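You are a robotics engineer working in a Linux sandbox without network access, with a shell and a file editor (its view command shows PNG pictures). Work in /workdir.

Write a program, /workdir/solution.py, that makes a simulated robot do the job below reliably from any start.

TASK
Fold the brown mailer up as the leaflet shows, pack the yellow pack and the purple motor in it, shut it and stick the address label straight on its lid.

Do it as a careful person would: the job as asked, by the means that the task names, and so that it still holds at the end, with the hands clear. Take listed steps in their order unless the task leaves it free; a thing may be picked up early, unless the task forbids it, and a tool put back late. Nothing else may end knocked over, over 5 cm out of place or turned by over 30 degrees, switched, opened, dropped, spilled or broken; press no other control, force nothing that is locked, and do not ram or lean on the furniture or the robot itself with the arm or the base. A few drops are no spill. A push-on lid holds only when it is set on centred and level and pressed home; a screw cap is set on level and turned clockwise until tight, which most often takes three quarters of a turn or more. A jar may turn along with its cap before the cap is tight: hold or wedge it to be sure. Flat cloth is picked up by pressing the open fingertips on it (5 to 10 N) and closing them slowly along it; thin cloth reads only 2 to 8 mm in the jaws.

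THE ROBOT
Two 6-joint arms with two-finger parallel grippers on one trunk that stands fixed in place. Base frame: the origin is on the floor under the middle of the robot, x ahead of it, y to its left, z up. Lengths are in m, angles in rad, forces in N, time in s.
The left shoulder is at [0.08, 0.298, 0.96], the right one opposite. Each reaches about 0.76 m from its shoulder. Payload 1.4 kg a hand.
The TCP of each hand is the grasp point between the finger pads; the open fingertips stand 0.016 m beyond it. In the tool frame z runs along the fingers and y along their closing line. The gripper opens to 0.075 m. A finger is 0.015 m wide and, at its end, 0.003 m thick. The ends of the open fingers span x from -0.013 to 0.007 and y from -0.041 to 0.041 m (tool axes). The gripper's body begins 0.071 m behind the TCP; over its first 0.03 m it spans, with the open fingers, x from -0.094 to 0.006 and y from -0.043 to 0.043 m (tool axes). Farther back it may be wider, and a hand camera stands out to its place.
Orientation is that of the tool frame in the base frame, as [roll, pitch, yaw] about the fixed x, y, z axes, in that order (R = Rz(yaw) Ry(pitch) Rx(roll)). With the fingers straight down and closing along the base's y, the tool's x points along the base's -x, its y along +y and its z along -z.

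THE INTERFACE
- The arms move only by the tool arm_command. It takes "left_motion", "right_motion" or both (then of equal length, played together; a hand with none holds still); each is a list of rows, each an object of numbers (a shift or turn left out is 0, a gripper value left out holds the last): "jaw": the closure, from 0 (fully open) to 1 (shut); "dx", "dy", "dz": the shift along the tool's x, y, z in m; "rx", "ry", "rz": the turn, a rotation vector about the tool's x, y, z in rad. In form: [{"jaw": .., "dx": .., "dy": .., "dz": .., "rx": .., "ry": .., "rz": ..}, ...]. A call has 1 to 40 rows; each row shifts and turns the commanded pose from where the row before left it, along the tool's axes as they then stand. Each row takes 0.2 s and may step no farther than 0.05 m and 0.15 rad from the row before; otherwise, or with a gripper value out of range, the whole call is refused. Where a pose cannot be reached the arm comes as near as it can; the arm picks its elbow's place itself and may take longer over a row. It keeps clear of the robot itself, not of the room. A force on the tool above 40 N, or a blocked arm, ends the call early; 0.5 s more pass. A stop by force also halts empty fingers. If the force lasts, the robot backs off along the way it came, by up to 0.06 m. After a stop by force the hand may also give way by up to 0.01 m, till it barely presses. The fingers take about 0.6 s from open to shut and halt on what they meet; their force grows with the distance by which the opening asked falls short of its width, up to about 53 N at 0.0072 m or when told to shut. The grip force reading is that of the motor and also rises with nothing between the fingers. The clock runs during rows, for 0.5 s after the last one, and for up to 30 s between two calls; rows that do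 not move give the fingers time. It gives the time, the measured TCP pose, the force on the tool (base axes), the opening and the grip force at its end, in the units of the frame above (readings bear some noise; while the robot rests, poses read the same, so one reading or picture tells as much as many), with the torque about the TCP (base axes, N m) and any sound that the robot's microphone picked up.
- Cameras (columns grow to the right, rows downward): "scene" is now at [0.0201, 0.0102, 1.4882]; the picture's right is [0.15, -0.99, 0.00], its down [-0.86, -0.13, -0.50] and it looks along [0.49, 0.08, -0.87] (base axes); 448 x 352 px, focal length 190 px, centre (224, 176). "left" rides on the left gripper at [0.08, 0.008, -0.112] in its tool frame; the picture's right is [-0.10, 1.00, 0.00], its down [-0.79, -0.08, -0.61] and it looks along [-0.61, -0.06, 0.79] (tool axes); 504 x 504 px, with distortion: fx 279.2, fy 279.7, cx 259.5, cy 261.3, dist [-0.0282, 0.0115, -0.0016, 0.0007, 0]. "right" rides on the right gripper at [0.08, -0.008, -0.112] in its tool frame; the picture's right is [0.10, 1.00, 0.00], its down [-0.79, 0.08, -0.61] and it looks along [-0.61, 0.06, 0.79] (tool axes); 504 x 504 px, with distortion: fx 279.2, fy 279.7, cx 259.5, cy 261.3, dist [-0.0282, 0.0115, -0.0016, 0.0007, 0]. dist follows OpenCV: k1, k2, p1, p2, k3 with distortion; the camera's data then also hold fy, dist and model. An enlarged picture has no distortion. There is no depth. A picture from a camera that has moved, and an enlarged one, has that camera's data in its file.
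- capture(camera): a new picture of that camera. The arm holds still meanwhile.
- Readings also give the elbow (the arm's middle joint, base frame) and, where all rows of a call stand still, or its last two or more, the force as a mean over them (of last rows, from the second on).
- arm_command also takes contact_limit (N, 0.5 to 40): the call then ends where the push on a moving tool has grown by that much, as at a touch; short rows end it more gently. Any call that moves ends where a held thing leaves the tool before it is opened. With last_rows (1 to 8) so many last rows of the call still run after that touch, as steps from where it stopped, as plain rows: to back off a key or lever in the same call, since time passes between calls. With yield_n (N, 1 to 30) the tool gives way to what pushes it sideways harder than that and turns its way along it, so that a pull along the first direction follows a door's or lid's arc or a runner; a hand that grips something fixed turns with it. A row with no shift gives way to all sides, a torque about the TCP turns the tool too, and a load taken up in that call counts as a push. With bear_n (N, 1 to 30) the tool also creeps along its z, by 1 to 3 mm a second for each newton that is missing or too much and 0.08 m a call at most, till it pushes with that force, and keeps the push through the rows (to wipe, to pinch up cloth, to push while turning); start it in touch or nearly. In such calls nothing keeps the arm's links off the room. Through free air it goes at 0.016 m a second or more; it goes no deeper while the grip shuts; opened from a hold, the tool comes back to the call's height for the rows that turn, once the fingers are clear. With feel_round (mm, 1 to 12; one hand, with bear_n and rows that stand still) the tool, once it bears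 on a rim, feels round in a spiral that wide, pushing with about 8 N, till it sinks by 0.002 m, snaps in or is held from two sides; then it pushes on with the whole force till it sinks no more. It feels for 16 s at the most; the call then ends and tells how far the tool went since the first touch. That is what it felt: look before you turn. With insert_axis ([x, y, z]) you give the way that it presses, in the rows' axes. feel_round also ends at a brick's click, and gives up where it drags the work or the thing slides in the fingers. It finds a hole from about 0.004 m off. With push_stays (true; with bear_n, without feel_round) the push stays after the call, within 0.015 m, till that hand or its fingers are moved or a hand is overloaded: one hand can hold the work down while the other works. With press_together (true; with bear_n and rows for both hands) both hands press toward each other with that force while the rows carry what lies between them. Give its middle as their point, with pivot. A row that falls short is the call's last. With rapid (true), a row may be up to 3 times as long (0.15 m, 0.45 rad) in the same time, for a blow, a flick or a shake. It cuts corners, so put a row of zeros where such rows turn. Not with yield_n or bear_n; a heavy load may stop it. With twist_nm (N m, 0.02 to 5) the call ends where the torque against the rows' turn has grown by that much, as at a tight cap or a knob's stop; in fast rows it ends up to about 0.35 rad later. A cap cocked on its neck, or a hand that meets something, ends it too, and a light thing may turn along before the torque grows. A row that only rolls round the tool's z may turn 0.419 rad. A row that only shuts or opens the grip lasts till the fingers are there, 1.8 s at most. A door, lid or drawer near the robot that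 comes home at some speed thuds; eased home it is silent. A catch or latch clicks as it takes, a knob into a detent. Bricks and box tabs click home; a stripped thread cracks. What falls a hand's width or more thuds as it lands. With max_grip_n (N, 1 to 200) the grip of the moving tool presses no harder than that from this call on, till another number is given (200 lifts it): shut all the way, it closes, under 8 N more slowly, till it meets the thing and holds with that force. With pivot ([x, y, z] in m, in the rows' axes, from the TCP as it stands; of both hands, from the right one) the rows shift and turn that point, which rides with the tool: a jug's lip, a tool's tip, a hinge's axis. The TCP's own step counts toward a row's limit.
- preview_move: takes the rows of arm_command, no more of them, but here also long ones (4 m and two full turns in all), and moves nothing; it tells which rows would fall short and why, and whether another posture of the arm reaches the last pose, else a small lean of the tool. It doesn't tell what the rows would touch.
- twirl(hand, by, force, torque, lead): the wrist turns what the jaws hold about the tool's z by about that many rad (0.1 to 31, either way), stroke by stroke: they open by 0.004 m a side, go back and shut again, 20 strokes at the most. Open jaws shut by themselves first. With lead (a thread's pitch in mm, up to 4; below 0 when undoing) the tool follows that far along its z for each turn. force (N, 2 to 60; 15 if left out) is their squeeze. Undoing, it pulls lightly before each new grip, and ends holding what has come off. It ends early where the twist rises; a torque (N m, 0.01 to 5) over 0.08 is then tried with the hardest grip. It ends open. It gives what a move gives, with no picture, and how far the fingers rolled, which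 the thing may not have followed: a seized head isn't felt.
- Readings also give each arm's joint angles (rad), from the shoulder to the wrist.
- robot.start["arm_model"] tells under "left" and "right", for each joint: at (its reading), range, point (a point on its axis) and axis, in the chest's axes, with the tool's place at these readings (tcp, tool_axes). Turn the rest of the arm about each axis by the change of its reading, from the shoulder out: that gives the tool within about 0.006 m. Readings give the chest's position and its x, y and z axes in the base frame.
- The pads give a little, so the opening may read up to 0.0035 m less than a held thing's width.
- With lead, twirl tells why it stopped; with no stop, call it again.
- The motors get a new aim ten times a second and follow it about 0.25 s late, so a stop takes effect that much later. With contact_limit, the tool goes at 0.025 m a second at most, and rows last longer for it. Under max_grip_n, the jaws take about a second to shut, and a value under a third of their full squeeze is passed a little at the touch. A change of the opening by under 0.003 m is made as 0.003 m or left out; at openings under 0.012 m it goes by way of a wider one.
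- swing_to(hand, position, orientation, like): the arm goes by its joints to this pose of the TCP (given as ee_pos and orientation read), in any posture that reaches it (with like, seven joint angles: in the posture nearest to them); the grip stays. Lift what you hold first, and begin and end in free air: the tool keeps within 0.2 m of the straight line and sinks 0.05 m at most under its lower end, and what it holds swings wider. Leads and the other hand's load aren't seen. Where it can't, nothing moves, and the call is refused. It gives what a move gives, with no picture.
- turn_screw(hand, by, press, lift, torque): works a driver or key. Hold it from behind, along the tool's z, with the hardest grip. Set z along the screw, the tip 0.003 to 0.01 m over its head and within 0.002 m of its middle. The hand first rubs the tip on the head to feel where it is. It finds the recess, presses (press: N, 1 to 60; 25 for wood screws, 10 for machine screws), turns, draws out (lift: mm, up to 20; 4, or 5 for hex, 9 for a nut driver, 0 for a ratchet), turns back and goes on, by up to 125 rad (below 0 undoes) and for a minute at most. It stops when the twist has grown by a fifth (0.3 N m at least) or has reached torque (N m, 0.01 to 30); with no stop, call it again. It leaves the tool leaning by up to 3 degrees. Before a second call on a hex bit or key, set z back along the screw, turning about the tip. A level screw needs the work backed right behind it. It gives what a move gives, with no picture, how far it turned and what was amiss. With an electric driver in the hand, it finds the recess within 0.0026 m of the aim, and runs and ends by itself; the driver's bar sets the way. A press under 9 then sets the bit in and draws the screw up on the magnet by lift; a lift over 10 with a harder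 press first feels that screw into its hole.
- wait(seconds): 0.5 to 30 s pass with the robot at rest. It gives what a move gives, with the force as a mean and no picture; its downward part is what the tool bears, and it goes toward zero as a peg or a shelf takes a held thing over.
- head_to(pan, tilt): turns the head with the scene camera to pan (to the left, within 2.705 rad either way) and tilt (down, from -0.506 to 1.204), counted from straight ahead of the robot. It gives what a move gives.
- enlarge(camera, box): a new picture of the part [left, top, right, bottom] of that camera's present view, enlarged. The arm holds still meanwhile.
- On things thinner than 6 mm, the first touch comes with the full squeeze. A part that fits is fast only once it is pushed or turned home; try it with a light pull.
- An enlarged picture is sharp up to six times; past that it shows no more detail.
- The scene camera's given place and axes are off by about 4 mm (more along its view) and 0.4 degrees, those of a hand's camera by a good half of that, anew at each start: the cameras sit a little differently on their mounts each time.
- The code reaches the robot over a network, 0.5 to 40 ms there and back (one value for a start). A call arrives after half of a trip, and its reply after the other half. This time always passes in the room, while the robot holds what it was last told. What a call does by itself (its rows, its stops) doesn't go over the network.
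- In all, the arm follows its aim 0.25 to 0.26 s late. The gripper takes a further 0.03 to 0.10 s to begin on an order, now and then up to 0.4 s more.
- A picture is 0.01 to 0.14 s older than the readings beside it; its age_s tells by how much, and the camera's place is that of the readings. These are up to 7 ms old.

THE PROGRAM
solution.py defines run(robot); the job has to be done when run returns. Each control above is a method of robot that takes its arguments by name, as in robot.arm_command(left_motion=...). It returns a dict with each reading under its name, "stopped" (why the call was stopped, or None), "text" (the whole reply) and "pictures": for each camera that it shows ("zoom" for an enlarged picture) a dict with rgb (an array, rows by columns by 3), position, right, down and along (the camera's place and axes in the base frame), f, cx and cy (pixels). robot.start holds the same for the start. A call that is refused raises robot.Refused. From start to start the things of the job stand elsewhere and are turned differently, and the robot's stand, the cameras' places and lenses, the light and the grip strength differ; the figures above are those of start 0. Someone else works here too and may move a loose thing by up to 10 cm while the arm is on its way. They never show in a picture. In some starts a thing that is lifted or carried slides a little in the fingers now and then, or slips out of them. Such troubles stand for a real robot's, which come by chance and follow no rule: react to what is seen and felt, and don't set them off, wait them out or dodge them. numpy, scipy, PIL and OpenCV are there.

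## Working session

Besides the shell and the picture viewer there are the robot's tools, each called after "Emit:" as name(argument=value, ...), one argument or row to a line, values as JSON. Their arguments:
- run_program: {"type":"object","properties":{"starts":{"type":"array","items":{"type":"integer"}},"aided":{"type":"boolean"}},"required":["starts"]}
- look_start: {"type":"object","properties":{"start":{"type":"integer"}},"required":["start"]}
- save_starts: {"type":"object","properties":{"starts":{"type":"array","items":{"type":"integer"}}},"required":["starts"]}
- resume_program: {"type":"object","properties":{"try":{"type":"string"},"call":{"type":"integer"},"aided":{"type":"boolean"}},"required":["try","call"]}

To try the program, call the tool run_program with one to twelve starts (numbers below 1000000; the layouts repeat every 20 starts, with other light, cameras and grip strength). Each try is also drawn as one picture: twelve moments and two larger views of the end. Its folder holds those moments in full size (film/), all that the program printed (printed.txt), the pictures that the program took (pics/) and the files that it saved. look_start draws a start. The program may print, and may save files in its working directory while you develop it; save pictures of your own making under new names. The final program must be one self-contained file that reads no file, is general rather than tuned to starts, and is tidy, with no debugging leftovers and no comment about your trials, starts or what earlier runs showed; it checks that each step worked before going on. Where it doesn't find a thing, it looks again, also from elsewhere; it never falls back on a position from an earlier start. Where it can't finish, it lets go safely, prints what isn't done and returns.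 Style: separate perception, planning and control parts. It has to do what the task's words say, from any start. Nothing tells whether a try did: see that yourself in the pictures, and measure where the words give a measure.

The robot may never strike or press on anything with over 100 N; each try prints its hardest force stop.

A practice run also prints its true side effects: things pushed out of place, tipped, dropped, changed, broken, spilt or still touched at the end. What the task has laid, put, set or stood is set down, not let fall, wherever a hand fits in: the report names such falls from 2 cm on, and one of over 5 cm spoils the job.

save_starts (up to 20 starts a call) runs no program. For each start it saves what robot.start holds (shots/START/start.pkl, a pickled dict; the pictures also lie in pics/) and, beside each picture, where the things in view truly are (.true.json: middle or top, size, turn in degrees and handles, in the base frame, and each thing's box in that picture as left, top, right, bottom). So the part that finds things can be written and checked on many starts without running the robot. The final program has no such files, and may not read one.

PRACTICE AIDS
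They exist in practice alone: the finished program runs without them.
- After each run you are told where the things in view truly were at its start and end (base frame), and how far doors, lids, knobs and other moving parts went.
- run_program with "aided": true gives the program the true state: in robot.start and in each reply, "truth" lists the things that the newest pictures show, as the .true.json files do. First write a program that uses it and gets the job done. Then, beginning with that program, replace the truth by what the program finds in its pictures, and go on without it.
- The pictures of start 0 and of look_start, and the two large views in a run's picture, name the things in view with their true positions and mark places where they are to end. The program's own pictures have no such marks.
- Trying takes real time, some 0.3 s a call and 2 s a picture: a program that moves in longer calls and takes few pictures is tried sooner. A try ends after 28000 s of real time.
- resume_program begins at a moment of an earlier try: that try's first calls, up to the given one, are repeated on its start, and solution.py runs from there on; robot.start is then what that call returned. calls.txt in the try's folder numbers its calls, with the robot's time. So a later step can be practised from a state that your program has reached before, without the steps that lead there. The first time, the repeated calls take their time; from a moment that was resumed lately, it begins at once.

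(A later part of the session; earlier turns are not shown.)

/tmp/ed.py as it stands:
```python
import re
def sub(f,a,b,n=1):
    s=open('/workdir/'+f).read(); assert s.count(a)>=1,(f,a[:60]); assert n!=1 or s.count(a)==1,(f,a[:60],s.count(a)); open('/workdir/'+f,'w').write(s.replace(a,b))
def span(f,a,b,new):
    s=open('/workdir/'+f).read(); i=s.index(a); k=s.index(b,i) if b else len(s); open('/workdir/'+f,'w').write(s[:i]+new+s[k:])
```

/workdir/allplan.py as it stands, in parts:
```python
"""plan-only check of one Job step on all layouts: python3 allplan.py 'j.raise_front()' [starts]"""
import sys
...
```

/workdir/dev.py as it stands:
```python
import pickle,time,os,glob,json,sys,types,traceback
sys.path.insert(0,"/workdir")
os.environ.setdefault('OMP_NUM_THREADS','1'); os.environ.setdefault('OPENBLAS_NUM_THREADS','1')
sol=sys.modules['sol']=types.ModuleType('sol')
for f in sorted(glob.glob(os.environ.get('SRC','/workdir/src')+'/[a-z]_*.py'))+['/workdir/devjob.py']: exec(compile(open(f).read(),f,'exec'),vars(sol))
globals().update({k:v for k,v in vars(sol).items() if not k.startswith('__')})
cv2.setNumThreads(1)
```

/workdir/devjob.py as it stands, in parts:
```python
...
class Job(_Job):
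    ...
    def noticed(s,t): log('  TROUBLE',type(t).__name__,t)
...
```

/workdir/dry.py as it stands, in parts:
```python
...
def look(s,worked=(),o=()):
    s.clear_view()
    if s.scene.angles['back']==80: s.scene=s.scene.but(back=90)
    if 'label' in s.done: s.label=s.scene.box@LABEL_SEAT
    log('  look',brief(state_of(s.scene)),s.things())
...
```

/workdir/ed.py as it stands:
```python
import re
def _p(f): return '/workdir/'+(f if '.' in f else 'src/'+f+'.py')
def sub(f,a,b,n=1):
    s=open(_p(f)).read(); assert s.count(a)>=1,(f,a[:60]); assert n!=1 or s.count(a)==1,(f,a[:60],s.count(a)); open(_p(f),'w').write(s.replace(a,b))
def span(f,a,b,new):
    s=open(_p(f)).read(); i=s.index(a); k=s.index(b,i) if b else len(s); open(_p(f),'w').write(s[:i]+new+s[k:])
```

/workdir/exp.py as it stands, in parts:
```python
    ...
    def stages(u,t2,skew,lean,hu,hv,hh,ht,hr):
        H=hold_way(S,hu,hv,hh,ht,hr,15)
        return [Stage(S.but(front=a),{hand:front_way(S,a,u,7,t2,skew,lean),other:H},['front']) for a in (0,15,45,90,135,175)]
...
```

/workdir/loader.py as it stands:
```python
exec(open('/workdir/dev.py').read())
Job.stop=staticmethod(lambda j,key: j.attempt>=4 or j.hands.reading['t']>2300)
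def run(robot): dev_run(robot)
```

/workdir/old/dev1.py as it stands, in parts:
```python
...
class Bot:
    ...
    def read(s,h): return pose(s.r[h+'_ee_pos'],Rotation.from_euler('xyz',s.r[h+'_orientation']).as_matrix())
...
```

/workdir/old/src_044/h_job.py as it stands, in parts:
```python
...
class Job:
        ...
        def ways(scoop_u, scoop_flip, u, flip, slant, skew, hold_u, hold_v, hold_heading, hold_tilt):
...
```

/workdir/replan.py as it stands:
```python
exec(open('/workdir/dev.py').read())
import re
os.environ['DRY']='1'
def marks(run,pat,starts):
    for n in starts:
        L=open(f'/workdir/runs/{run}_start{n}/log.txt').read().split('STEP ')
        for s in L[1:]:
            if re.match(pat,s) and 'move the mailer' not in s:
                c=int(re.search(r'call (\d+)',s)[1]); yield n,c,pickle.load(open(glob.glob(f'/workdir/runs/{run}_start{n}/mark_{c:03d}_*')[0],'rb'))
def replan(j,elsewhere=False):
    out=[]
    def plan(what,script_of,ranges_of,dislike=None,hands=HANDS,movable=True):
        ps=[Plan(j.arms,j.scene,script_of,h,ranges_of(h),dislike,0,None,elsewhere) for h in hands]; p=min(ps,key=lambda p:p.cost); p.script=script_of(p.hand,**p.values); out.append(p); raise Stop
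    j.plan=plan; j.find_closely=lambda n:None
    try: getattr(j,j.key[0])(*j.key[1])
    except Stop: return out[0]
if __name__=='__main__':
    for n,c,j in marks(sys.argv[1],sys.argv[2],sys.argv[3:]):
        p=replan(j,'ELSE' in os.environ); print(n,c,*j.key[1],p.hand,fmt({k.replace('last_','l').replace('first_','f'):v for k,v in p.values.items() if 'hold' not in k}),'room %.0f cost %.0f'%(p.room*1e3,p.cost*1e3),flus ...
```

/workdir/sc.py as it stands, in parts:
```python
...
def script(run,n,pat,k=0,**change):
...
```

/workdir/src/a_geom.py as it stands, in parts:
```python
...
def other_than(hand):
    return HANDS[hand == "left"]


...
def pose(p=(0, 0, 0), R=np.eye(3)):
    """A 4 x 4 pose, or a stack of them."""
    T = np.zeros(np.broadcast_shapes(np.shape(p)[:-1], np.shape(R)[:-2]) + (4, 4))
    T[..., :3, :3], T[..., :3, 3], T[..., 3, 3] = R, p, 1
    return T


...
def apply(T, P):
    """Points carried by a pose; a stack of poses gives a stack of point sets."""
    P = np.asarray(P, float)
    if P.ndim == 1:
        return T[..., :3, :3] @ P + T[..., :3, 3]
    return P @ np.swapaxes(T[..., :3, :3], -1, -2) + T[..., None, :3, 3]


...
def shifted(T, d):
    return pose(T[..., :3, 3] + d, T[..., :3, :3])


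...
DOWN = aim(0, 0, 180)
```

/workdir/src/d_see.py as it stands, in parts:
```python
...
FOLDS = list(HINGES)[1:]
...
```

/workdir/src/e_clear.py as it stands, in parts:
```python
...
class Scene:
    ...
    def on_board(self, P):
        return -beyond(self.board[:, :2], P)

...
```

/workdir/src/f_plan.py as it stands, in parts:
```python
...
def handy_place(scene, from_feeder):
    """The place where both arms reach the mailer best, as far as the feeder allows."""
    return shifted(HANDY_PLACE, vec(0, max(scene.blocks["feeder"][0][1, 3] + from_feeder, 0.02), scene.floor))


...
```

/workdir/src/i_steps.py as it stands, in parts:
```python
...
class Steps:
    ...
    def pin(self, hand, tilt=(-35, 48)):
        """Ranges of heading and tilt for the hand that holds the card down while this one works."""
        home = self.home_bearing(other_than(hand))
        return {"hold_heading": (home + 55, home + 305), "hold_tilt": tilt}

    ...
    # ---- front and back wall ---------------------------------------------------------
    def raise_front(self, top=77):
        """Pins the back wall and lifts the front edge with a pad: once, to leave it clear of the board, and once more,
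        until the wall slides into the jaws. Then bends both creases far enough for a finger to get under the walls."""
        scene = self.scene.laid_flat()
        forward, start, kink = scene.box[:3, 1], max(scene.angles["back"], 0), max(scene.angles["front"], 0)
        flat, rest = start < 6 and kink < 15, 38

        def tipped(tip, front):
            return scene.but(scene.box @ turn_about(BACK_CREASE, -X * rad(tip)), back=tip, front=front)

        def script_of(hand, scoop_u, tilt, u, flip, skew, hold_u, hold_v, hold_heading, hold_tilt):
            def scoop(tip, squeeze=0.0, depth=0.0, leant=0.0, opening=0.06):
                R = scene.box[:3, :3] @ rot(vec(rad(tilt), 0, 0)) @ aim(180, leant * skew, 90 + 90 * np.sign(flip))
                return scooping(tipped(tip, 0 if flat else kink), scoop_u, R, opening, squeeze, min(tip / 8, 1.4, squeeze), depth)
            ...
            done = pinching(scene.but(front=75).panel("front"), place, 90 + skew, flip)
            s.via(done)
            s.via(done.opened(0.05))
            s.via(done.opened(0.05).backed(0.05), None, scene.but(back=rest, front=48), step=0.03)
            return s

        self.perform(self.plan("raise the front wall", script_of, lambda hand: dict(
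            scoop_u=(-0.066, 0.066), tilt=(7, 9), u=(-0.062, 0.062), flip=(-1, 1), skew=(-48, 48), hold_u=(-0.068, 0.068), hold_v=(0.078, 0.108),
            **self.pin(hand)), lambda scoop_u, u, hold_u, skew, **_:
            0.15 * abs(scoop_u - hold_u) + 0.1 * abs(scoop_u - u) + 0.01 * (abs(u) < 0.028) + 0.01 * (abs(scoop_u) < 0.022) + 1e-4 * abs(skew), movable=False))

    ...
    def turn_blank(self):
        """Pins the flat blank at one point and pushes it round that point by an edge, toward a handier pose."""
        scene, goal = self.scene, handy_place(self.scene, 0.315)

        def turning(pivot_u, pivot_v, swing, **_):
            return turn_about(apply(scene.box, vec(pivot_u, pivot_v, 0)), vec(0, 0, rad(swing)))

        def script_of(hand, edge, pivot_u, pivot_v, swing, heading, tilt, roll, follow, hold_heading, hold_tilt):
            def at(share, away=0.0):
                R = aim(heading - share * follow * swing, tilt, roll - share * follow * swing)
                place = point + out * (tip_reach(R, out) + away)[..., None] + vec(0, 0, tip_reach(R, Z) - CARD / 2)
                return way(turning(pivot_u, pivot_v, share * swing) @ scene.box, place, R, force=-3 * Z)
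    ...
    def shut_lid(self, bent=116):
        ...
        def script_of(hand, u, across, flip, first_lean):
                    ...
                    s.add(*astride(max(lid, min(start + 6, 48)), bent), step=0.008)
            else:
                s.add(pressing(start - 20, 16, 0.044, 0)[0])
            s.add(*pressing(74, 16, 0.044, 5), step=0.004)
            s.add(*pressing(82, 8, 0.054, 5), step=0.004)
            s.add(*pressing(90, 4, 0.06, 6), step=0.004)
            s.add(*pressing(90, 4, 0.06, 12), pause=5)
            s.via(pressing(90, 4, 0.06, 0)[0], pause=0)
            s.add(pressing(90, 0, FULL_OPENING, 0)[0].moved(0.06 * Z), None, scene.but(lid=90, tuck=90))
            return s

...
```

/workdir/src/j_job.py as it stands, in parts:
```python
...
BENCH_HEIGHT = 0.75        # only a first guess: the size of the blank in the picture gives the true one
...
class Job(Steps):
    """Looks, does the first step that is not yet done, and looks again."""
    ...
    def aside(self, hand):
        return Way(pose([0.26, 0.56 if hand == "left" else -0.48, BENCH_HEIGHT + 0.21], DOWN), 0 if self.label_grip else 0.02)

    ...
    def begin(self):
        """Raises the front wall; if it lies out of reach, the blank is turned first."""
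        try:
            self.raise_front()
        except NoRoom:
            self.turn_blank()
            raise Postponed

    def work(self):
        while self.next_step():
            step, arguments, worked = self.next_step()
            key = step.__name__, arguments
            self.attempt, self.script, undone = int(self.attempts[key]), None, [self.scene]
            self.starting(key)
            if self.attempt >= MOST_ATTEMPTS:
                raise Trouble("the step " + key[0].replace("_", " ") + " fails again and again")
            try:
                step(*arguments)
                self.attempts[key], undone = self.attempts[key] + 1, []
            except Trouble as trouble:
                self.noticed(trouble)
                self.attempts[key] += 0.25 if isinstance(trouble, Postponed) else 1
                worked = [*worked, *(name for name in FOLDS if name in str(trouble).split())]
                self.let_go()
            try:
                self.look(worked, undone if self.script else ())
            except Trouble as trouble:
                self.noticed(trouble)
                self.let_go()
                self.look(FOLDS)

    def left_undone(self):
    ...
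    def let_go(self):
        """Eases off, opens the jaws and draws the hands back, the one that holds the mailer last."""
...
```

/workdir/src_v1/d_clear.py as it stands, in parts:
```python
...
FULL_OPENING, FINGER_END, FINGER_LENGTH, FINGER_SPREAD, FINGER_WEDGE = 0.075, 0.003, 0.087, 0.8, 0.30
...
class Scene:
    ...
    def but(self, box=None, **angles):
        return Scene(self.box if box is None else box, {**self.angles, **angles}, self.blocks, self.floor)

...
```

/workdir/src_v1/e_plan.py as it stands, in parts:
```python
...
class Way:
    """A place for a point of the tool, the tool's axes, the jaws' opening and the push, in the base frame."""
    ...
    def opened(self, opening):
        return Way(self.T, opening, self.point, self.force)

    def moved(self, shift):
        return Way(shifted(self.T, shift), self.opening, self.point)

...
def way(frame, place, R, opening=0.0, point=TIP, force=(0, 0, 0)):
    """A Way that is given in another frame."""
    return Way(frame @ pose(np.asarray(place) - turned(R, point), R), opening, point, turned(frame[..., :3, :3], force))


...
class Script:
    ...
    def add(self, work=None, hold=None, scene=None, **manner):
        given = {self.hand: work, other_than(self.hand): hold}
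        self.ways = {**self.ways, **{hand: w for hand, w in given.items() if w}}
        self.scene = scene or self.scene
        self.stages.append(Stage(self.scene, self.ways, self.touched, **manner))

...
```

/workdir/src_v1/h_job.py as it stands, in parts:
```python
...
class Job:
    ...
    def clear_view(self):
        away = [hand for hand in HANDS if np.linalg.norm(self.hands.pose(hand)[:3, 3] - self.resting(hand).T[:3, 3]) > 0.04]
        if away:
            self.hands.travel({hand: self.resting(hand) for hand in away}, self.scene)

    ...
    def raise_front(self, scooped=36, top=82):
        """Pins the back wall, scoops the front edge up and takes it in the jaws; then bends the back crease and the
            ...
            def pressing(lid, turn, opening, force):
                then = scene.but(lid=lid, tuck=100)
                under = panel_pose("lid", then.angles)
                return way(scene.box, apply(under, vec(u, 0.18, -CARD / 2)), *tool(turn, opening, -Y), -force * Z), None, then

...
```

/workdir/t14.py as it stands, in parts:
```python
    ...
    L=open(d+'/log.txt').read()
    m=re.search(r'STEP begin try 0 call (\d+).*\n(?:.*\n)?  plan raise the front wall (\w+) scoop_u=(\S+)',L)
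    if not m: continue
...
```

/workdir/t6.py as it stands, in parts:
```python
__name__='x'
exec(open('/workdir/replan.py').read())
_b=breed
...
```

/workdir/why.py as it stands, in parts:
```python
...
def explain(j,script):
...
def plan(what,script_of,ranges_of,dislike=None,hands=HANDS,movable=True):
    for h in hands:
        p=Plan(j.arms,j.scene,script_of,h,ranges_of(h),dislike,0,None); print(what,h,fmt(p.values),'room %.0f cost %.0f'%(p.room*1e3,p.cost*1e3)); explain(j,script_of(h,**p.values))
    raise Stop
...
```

View /workdir/runs/087_start50193/film.png

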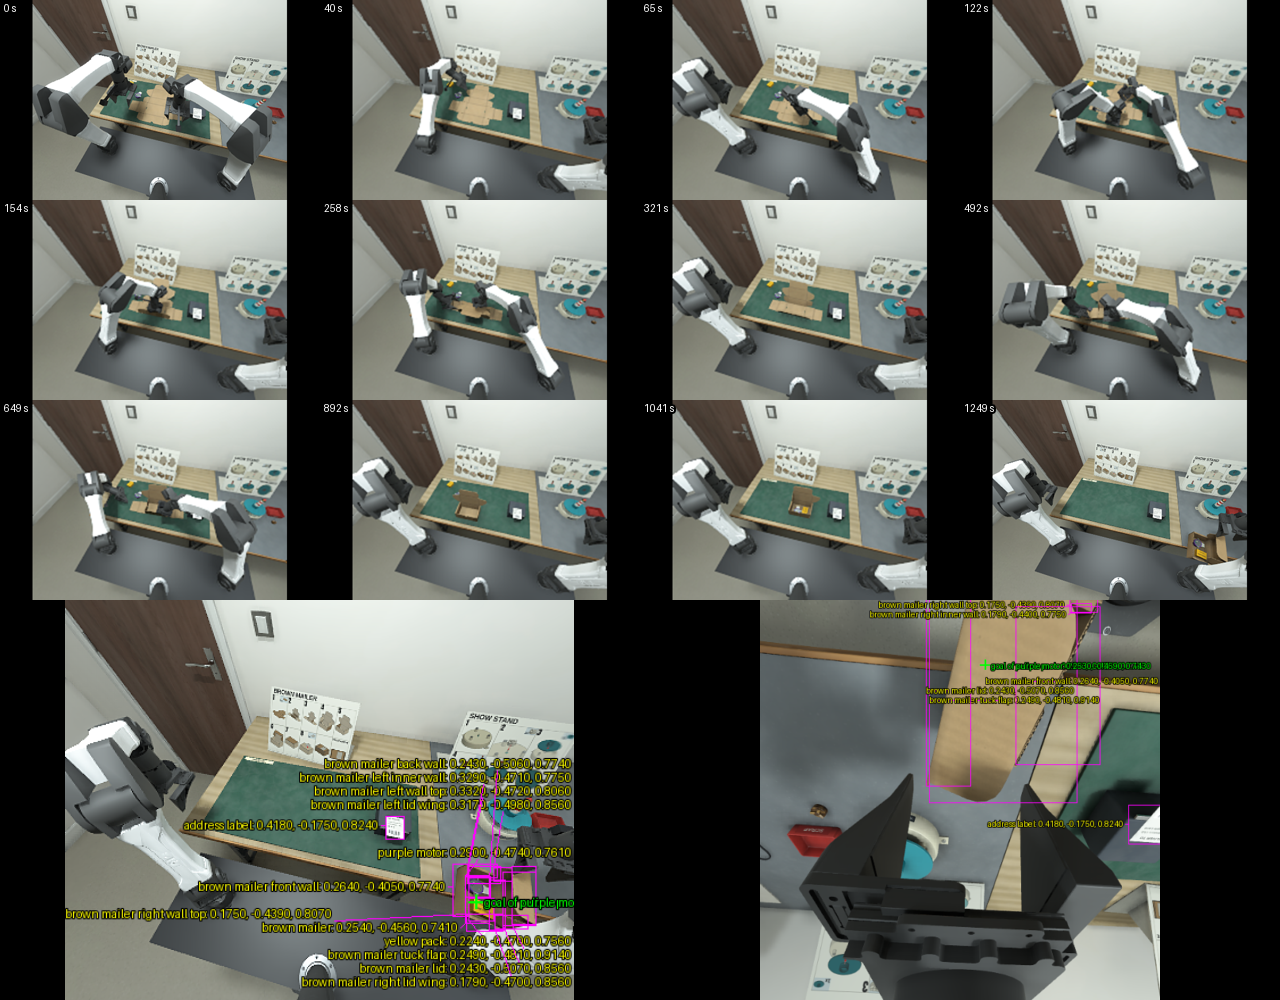

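```bash
cd /workdir && cat why.py | head -20; cat > t15.py <<'E'
exec(open('replan.py').read().split("if __name__")[0])
for run,n in (('085',30016),('085',21213),('085',20607),('085',30009)):
  for _,c,j in marks(run,'begin try 0',[n]):
    S=j.scene
    for d in (0,0.004,-0.004):
        j.scene=S.but(shifted(S.box,d*X)); p=replan(j); print(n,d,S.box[:2,3].round(3),p.hand,fmt(p.values),'room %.0f cost %.0f'%(p.room*1e3,p.cost*1e3),flush=True)
E
timeout 550 python t15.py | cut -c1-230
```

```text
"""why.py START [markfile] : per-stage room of the next step's plan for both hands"""
__name__='x'
exec(open('/workdir/dry.py').read())
def explain(j,script):
    o=[]
    for k,st in enumerate(script.stages):
        if not st.weighed: continue
        r={}; L={}
        for h,w in st.ways.items():
            a=j.arms[h]; q=a.joints_for(w.T); L[h]=Limb(a,q[None],w.opening)
            s=min(a.slack(q),a.slack(q+a.lead(q,w.force,w.point)),a.slack(a.solve(inv(a.foot)@w.T)))
            r[h[0]+'reach']=0.004+0.08*s; r[h[0]+'scene']=st.scene.room(L[h],st.touched[h])[0]; r[h[0]+'own']=np.min(w.room)
        if len(L)==2: r['arms']=L['left'].room_to_limb(L['right'])[0]
        t=' '.join('%s=%.0f'%(n,v*1e3) for n,v in r.items() if v<0.01)
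        if t: o.append('%d: %s'%(k,t))
    print('   ','; '.join(o))
def plan(what,script_of,ranges_of,dislike=None,hands=HANDS,movable=True):
    for h in hands:
        p=Plan(j.arms,j.scene,script_of,h,ranges_of(h),dislike,0,None); print(what,h,fmt(p.values),'room %.0f cost %.0f'%(p.room*1e3,p.cost*1e3)); explain(j,script_of(h,**p.values))
    raise Stop
30016 0 [0.452 0.159] left scoop_u=0.0285 tilt=7.49 u=0.0293 flip=-0.601 skew=-2.27 hold_u=0.0647 hold_v=0.0897 hold_heading=160 hold_tilt=48 room -1 cost 85
30016 0.004 [0.452 0.159] left scoop_u=-0.0276 tilt=7.14 u=-0.0286 flip=-0.17 skew=-0.629 hold_u=0.0678 hold_v=0.0865 hold_heading=161 hold_tilt=48 room -3 cost 111
30016 -0.004 [0.452 0.159] left scoop_u=-0.0289 tilt=8.19 u=-0.0334 flip=-0.384 skew=-1.19 hold_u=0.0629 hold_v=0.0872 hold_heading=162 hold_tilt=48 room 1 cost 79
21213 0 [0.411 0.135] left scoop_u=-0.0248 tilt=7.15 u=-0.0292 flip=0.968 skew=-2.26 hold_u=0.0323 hold_v=0.102 hold_heading=164 hold_tilt=45.2 room 7 cost 18
21213 0.004 [0.411 0.135] left scoop_u=-0.0327 tilt=8.31 u=-0.0322 flip=-0.831 skew=1.25 hold_u=0.0189 hold_v=0.096 hold_heading=162 hold_tilt=45.1 room 11 cost 14
21213 -0.004 [0.411 0.135] left scoop_u=-0.0299 tilt=7.67 u=-0.0301 flip=-0.684 skew=-1.23 hold_u=0.00835 hold_v=0.102 hold_heading=161 hold_tilt=45.4 room 3 cost 24
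20607 0 [0.465 0.061] left scoop_u=-0.0284 tilt=7 u=-0.029 flip=0.691 skew=-18.2 hold_u=0.0529 hold_v=0.096 hold_heading=162 hold_tilt=44.9 room 5 cost 26
20607 0.004 [0.465 0.061] left scoop_u=-0.0278 tilt=7.57 u=-0.0285 flip=0.168 skew=-21.7 hold_u=0.0531 hold_v=0.0989 hold_heading=161 hold_tilt=45.3 room 9 cost 23
20607 -0.004 [0.465 0.061] left scoop_u=-0.0246 tilt=7.43 u=-0.0363 flip=0.00253 skew=-15.1 hold_u=0.0416 hold_v=0.0946 hold_heading=163 hold_tilt=44.6 room 1 cost 33
30009 0 [0.362 0.131] left scoop_u=-0.0556 tilt=7 u=-0.0555 flip=-0.58 skew=-0.491 hold_u=-0.0329 hold_v=0.103 hold_heading=163 hold_tilt=45.2 room 5 cost 21
30009 0.004 [0.362 0.131] left scoop_u=-0.0536 tilt=7 u=-0.0545 flip=-0.626 skew=0.197 hold_u=-0.0317 hold_v=0.1 hold_heading=164 hold_tilt=45.5 room 9 cost 14
30009 -0.004 [0.362 0.131] left scoop_u=-0.062 tilt=7.62 u=-0.0582 flip=0.0372 skew=-0.49 hold_u=-0.00687 hold_v=0.108 hold_heading=169 hold_tilt=45.3 room 1 cost 31
```

View /workdir/runs/087_start50216/film.png

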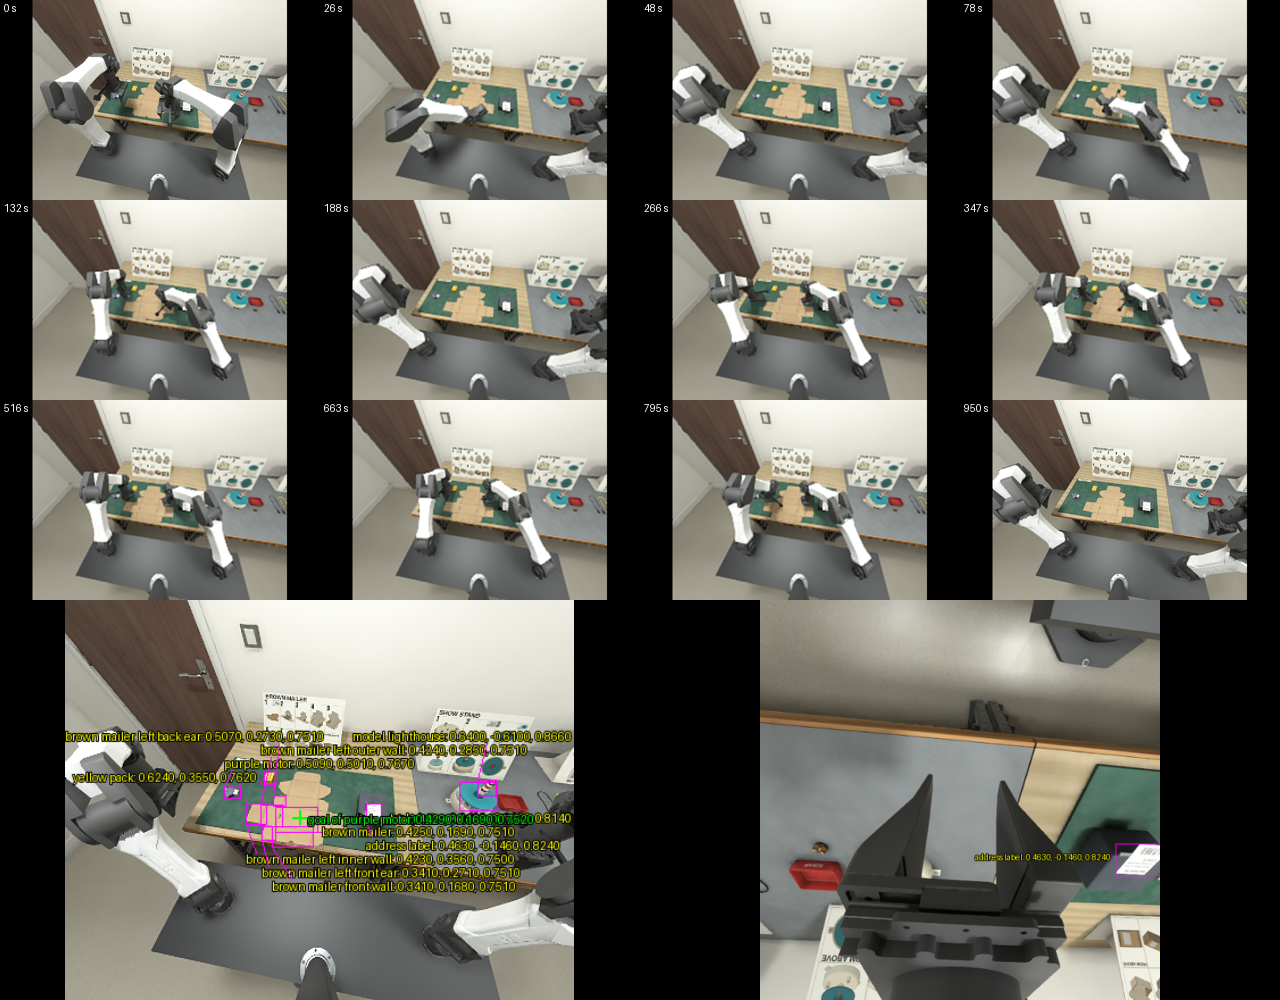

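```bash
cd /workdir && python - <<'E'
from ed import *
sub('i_steps','''            **self.pin(hand)), lambda scoop_u''','''            **self.pin(hand, (-35, 56))), lambda scoop_u''')
sub('i_steps','''        scene, goal = self.scene, handy_place(self.scene, 0.315)
''','''        scene, goal = self.scene, handy_place(self.scene, 0.3)
        goal = goal @ pose(max(0.02 - scene.on_board(apply(goal, -0.1165 * Y)), 0) * Y)
''')
E
cat > t15.py <<'E'
exec(open('replan.py').read().split("if __name__")[0])
exec(open('why.py').read().split("dry.py').read())")[1].split('def plan')[0])
for run,n in (('085',30016),):
  for _,c,j in marks(run,'begin try 0',[n]):
    S=j.scene
    for d in (0,0.004,0.01):
        j.scene=S.but(shifted(S.box,d*(X+Y))); p=replan(j); print(n,d,S.box[:2,3].round(3),p.hand,fmt(p.values),'room %.0f cost %.0f'%(p.room*1e3,p.cost*1e3),flush=True); explain(j,p.script)
E
timeout 550 python t15.py | cut -c1-330; grep -h "plan raise" runs/08[056]_*/log.txt | sed 's/.*hold_tilt=//' | cut -d' ' -f1 | tr '\n' ' '; sed -n '/def slack/,+12p' src/b_arm.py
```

```text
30016 0 [0.452 0.159] left scoop_u=-0.0265 tilt=7.71 u=-0.0299 flip=-0.364 skew=-2.61 hold_u=0.0637 hold_v=0.0887 hold_heading=161 hold_tilt=48.8 room -0 cost 87
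    0: rreach=8; 4: lown=7 rscene=8; 12: rscene=8; 14: rscene=8; 26: rscene=7; 27: rscene=7; 29: rscene=-0; 32: rscene=6
30016 0.004 [0.452 0.159] left scoop_u=0.0236 tilt=7 u=-0.0308 flip=-0.0604 skew=-8.25 hold_u=0.067 hold_v=0.0882 hold_heading=160 hold_tilt=49.4 room -4 cost 111
    0: rreach=8; 4: rreach=9 rscene=7; 12: rreach=9 rscene=7; 14: rreach=9 rscene=7; 26: rreach=9 rscene=4; 27: rreach=9 rscene=3; 29: rreach=9 rscene=-4; 32: rscene=7
30016 0.01 [0.452 0.159] left scoop_u=0.0279 tilt=8.13 u=-0.0312 flip=0.78 skew=-10.4 hold_u=0.068 hold_v=0.078 hold_heading=164 hold_tilt=50.9 room -5 cost 164
    0: rreach=5; 4: rreach=7 rscene=3; 12: rreach=7 rscene=3; 14: rreach=7 rscene=3; 26: rreach=7 rscene=1; 27: rreach=7 rscene=1; 29: rreach=7 rscene=-5; 32: rscene=7
45.5 43 44.7 41.8 33.2 35.5 45.3 -35 44.4 44.9 48 42.1 45.2 41.7 45.1 15.7 -30.7 -21.3 45 44.6 44.4 45.3 45.3 48 43.4 44.5 44.4 -35 45.2 44.8 45.5 40.9 43.1 39.7 43.2 -35 -34.8 44.7 44.8 40.4 -29.8 38.8 33.1 44.1 43.4     def slack(self, q):
        """How far, in rad, these joint angles lie inside the range in which the arm works well."""
        low = np.maximum(self.range[:, 0], [-2, -0.15, 0.62, -2, 0.3, -3])
        high = np.minimum(self.range[:, 1], [2, 2, 2.8, 2, np.pi - 0.3, 3])
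        return np.minimum(q - low, high - q).min(-1)

    def torques(self, q, force, point):
        """Joint torques with which the tool pushes with this force at a tool point."""
        T, P, A = self.chain(q + self.deviation(q))
        reach = (turned(T[..., :3, :3], point) + T[..., :3, 3])[..., None, :] - P
        return turned(np.cross(A, reach), force)

    def lead(self, q, force, point):
```

```bash
cd /workdir && python - <<'E'
from ed import *
sub('i_steps','**self.pin(hand, (-35, 56))), lambda scoop_u','**self.pin(hand, (-35, 52))), lambda scoop_u')
sub('i_steps','def raise_front(self, top=77):','def raise_front(self, top):')
sub('i_steps','flat, rest = start < 6 and kink < 15, 38','flat, rest = start < 6 and kink < 15, top / 2')
span('j_job','''        try:
            self.raise_front()''','    def work(self)','''        for top in (77, 71):
            try:
                return self.raise_front(top)
            except NoRoom:
                if self.script:
                    raise
        self.turn_blank()
        raise Postponed

''')
E
cat > t15.py <<'E'
exec(open('replan.py').read().split("if __name__")[0])
exec(open('why.py').read().split("dry.py').read())")[1].split('def plan')[0])
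for run,n in (('085',30016),):
  for _,c,j in marks(run,'begin try 0',[n]):
    S=j.scene; j.key=('raise_front',(71,))
    goal=handy_place(S,0.3); goal = goal @ pose(max(0.02 - S.on_board(apply(goal, -0.1165 * Y)), 0) * Y)
    for B in (shifted(S.box,0.004*(X+Y)),shifted(S.box,0.01*(X+Y)),goal):
        j.scene=S.but(B); p=replan(j); print(n,B[:2,3].round(3),p.hand,fmt(p.values),'room %.0f cost %.0f'%(p.room*1e3,p.cost*1e3),flush=True); explain(j,p.script)
E
timeout 550 python t15.py | cut -c1-330; for d in runs/08[56]_*; do awk -v d=${d#runs/} '/^STEP/{if(on)exit; on=($2=="shut_lid")} /look p/{l=$0} on&&/plan shut/{match(l,/lid=[^ ]+/); a=RSTART?substr(l,RSTART,RLENGTH):""; match(l,/tuck=[^ ]+/); printf "\n%s %s %s %s %s %s %s %s %s:",d,a,substr(l,RSTART,RLENGTH),$5,$6,$7,$9,$11,$15} on&&/^     [0-9]/&&!n++{s=$0; gsub(/, /,",",s); split(s,b," "); printf " %s %s %s",b[4],b[5],b[6]; if(match(s,/lid=[^ ]+/)) printf " %s",substr(s,RSTART,RLENGTH)}' $d/log.txt; done | cut -c1-190
```

```text
30016 [0.456 0.163] left scoop_u=0.023 tilt=8.86 u=-0.0305 flip=0.298 skew=-1.4 hold_u=0.068 hold_v=0.0825 hold_heading=163 hold_tilt=49.4 room 0 cost 101
    0: rreach=7; 4: rreach=9 rscene=6; 12: rreach=9 rscene=6; 14: rreach=9 rscene=6; 26: rreach=9 rscene=5; 27: rreach=9 rscene=5; 29: rreach=9 rscene=0; 32: rscene=2
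30016 [0.462 0.169] left scoop_u=0.0233 tilt=8.94 u=-0.035 flip=-1 skew=-2.47 hold_u=0.068 hold_v=0.0788 hold_heading=164 hold_tilt=50.8 room -3 cost 153
    0: rreach=5; 4: rreach=6 rscene=3; 12: rreach=6 rscene=3; 14: rreach=6 rscene=3; 26: rreach=6 rscene=1; 27: rreach=6 rscene=1; 29: rreach=6 rscene=-3; 32: rscene=7
30016 [0.453 0.145] left scoop_u=-0.0248 tilt=9 u=-0.0324 flip=-0.882 skew=0.581 hold_u=0.0543 hold_v=0.0903 hold_heading=160 hold_tilt=48.8 room 1 cost 94
    0: rreach=7; 4: lown=8 rreach=9 rscene=8; 12: rreach=9 rscene=8; 14: rreach=9 rscene=8; 26: rreach=9 rscene=6; 27: rreach=9 rscene=6; 29: rreach=9 rscene=1; 32: rscene=2

085_start20607  tuck=51 left u=-0.025 across=35 first_lean=3.8 9 : o58 e[-1,7,-7] F[-1,1,11] lid=92
085_start20910  tuck=52 right u=0.0222 across=-35 first_lean=5 14 : o61 e[-5,-6,-5] F[-2,0,11] lid=92
085_start21213  tuck=56 left u=-6.53e-08 across=7.85 first_lean=5 7 :
085_start21213  tuck=56 left u=-1.17e-06 across=6.03 first_lean=5 15 ELSEWHERE: o36 e[1,0,2] F[-2,-5,1]
085_start30011  tuck=52 right u=0.025 across=-35 first_lean=5 5 :
085_start30011  tuck=52 right u=1.1e-05 across=-7.96 first_lean=5 15 ELSEWHERE: o36 e[0,3,0] F[-1,2,0]
085_start30016  tuck=53 left u=2.71e-07 across=19.9 first_lean=5 16 : o60 e[-1,1,-6] F[0,0,9] lid=92
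085_start30019  tuck=51 right u=1.44e-05 across=-34 first_lean=5 17 : o61 e[-3,-5,-7] F[1,1,10] lid=93
085_start30026  tuck=54 left u=-0.025 across=33 first_lean=5 -44 :
085_start30026  tuck=54 right u=1.07e-05 across=-6.36 first_lean=5 15 ELSEWHERE: o36 e[0,-1,4] F[-4,4,0]
085_start30040  tuck=52 left u=-0.025 across=35 first_lean=5 5 :
085_start30040  tuck=52 right u=-8.88e-06 across=-5.36 first_lean=5 15 ELSEWHERE: o36 e[0,0,3] F[-2,1,0]
085_start30043  tuck=51 left u=-0.025 across=35 first_lean=5 8 : o58 e[-2,4,-7] F[1,0,9] lid=92
085_start8198  tuck=51 right u=0.000392 across=-35 first_lean=5 15 : o58 e[-3,-6,-7] F[0,2,11] lid=93
086_start40124  tuck=55 left u=-0.025 across=35 first_lean=5 3 :
086_start40124  tuck=55 left u=-4.34e-06 across=16.5 first_lean=5 16 ELSEWHERE: o36 e[0,0,2] F[-1,1,0]
086_start40245  tuck=51 right u=-2.65e-07 across=-34.7 first_lean=5 17 : o60 e[-4,-7,-6] F[-1,0,11] lid=93
086_start40368  tuck=51 left u=-0.00457 across=35 first_lean=5 15 : o58 e[-1,4,-4] F[0,0,10] lid=93
086_start40492  tuck=52 left u=-5.99e-07 across=34.4 first_lean=5 17 : o58 e[-3,5,-5] F[-1,0,11] lid=93
086_start40514  tuck=50 left u=-0.0129 across=35 first_lean=5 15 : o58 e[-2,7,-6] F[-1,1,12] lid=92
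086_start40635  tuck=51 right u=0.00549 across=-35 first_lean=5 15 : o58 e[-3,-6,-5] F[0,0,11] lid=92
086_start40757  tuck=52 right u=0.025 across=-35 first_lean=5 6 :
086_start40757  tuck=52 right u=2.66e-05 across=-6.4 first_lean=5 15 ELSEWHERE: o36 e[-1,1,0] F[-1,0,-1]
086_start40862  tuck=52 right u=0.0212 across=-35 first_lean=5 15 : o61 e[-5,-7,-6] F[1,0,12] lid=92
086_start40970  tuck=50 left u=-0.025 across=35 first_lean=5 -3 :
086_start40970  tuck=50 left u=2.1e-06 across=2.25 first_lean=5 14 ELSEWHERE: o36 e[0,0,1] F[0,0,2]
086_start41099  tuck=51 right u=0.025 across=-35 first_lean=5 14 : o60 e[-5,-6,-10] F[1,0,8] lid=92
```

```bash
cd /workdir && grep -n "aside(" src/*.py | cut -c1-170 && sed -n '/^def follow_mailer/,/^[A-Z#]/p' src/d_see.py | head -75
```

```text
src/i_steps.py:135:            s.via(None, self.aside(other_than(hand)), free=True)
src/j_job.py:25:    def aside(self, hand):
src/j_job.py:29:        away = {hand: self.aside(hand) for hand in HANDS if np.linalg.norm((self.hands.pose(hand) - self.aside(hand).T)[:3, 3]) > 0.05}
def follow_mailer(view, scene, doubt):
    """The scene as the picture shows it, and how well it does. The doubt tells, for each part of the state, how far
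    from the given scene it may well be."""
    expected, doubt = state_of(scene), np.array([doubt[name] for name in STATE])
    loose = [name for name, d in zip(STATE, doubt) if d > 2]

    def merit(states, score=Outline.score):
        return score(Outline(view, *mailer_at(states, scene.floor))) - 150 * np.log1p(((states - expected) / doubt) ** 2).sum(1)

    def best(state, names, values, score=Outline.score):
        states = varied(state, names, values)
        return states[np.argmax(merit(states, score))]

    def placed(state, size):
        for k in 2 * (0, 1, 2):
            state = best(state, [STATE[k]], state[k] + np.arange(-7, 8) * size * (0.02, 0.02, 7)[k], Outline.covered)
        return state

    def folded(state):
        if "tip" in loose:
            state = best(state, ("tip", "back"), TIPPINGS)
        for name in sorted(set(loose) & set(FOLDS), key=STATE.index):
            if "outer" in name:
                state = best(state, [part + name[-1] for part in SIDE_PARTS], SIDE_SHAPES)
            near = state[STATE.index(name)] + np.arange(-20, 21, 4)
            state = best(state, [name], near if name[:-1] in SIDE_PARTS else np.arange(-40 if "ear" in name else -20, 125, 3 if name in ("back", "lid") else 5))
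        return state

    def refined(state, reaches=(5, 3, 2)):
        spread = np.minimum(doubt, np.r_[0.005, 0.005, 3, 3, [4] * len(FOLDS)])
        return state + fit_edges(view, lambda x: mailer_at(state + x, scene.floor), spread, reaches)[0]

    choices = [varied(expected, ["yaw"], expected[2] + np.arange(-40, 41, 10)), varied(expected, ("tip", "back"), TIPPINGS)]
    moved = [centred(view, states, scene.floor) for states in choices[:1 + ("tip" in loose)]]
    found = [refined(state) for state in (expected, folded(expected), *[placed(state, 0.2) for state in (expected, *moved)])]
    state = found[np.argmax(merit(np.array(found)))]
    for _ in range(2):
        state = folded(state)
        found += [refined(state), refined(placed(state, 0.15))]
        state = found[-2 + np.argmax(merit(np.array(found[-2:])))]
    states = refined(found[np.argmax(merit(np.array(found)))], (3, 2))[None]
    box, angles = mailer_at(states, scene.floor)
    return scene.but(box[0], **dict(zip(FOLDS, angles[0]))), merit(states)[0]


# ======================================================================================
```

```bash
cd /workdir && python - <<'E'
from ed import *
sub('j_job','''    def aside(self, hand):
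        return Way(pose([0.26, 0.56 if hand == "left" else -0.48, BENCH_HEIGHT + 0.21], DOWN), 0 if self.label_grip else 0.02)
''','''    def aside(self, hand):
        """Where a hand is out of the way. Its jaws stay as they are, so that they take nothing along."""
        return Way(pose([0.26, 0.56 if hand == "left" else -0.48, BENCH_HEIGHT + 0.21], DOWN), self.hands.way[hand].opening)
''')
sub('i_steps','self.aside(other_than(hand)), free','self.aside(other_than(hand)).opened(0.02), free')
sub('i_steps','''            s.add(pressing(90, 0, FULL_OPENING, 0)[0].moved(0.06 * Z), None, scene.but(lid=90, tuck=90))
''','''            for rise in (0.05, 0.115):
                s.add(pressing(90, 0, FULL_OPENING, 0)[0].moved(rise * Z), None, scene.but(lid=90, tuck=90))
''')
sub('j_job','''            self.attempt, self.script, undone = int(self.attempts[key]), None, [self.scene]
''','''            self.attempt, self.script, before = int(self.attempts[key]), None, self.scene
''')
sub('j_job','''                self.attempts[key], undone = self.attempts[key] + 1, []
''','''                self.attempts[key] += 1
                or_else = [before.but(lid=45, tuck=65)] if "lid" in worked else []
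''')
sub('j_job','''if name in str(trouble).split())]
''','''if name in str(trouble).split())]
                or_else = [before] if self.script else []
''')
sub('j_job','''                self.look(worked, undone if self.script else ())
            except Trouble as trouble:
                self.noticed(trouble)
                self.let_go()
                self.look(FOLDS)
''','''                self.look(worked, or_else)
            except Trouble as trouble:
                self.noticed(trouble)
                self.let_go()
                self.clear_view()
                self.scene, expected = before, self.scene
                self.look(FOLDS, [expected])
''')
E
cat > solution.py <<'E'
exec(open('/workdir/loader.py').read())
_shut=Job.shut_lid
def shut_lid(s):
    y=s.scene.board[:,1].mean(); Job.trace=('shut_lid',) if y<0.11 else ()
    if y<0.02 and s.attempt==0:
        _perform=s.perform
        def perform(script):
            if len(script.stages)>12:
                for st in script.stages[4:9]: w=st.ways[script.hand]; w.opening=w.opening+0.012; w.T=shifted(w.T,-0.006*s.scene.box[:3,1])
                log('  FORCED')
            _perform(script)
        s.perform=perform
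    try: _shut(s)
    finally: vars(s).pop('perform',None)
Job.shut_lid=shut_lid
E
timeout 550 python replan.py 086 'shut_lid' 40245 40368 40492 40862 41099 | cut -c1-200
```

```text
40245 586 right u=1.01e-05 across=-34.7 flip=-0.484 flean=5 room 17 cost 10
40368 431 left u=-0.00457 across=35 flip=0.0979 flean=5 room 15 cost 10
40492 435 left u=-6.74e-06 across=34.4 flip=0.829 flean=5 room 17 cost 10
40862 470 right u=0.0212 across=-35 flip=-0.54 flean=5 room 15 cost 12
41099 469 right u=0.025 across=-35 flip=-0.303 flean=5 room 14 cost 13
```

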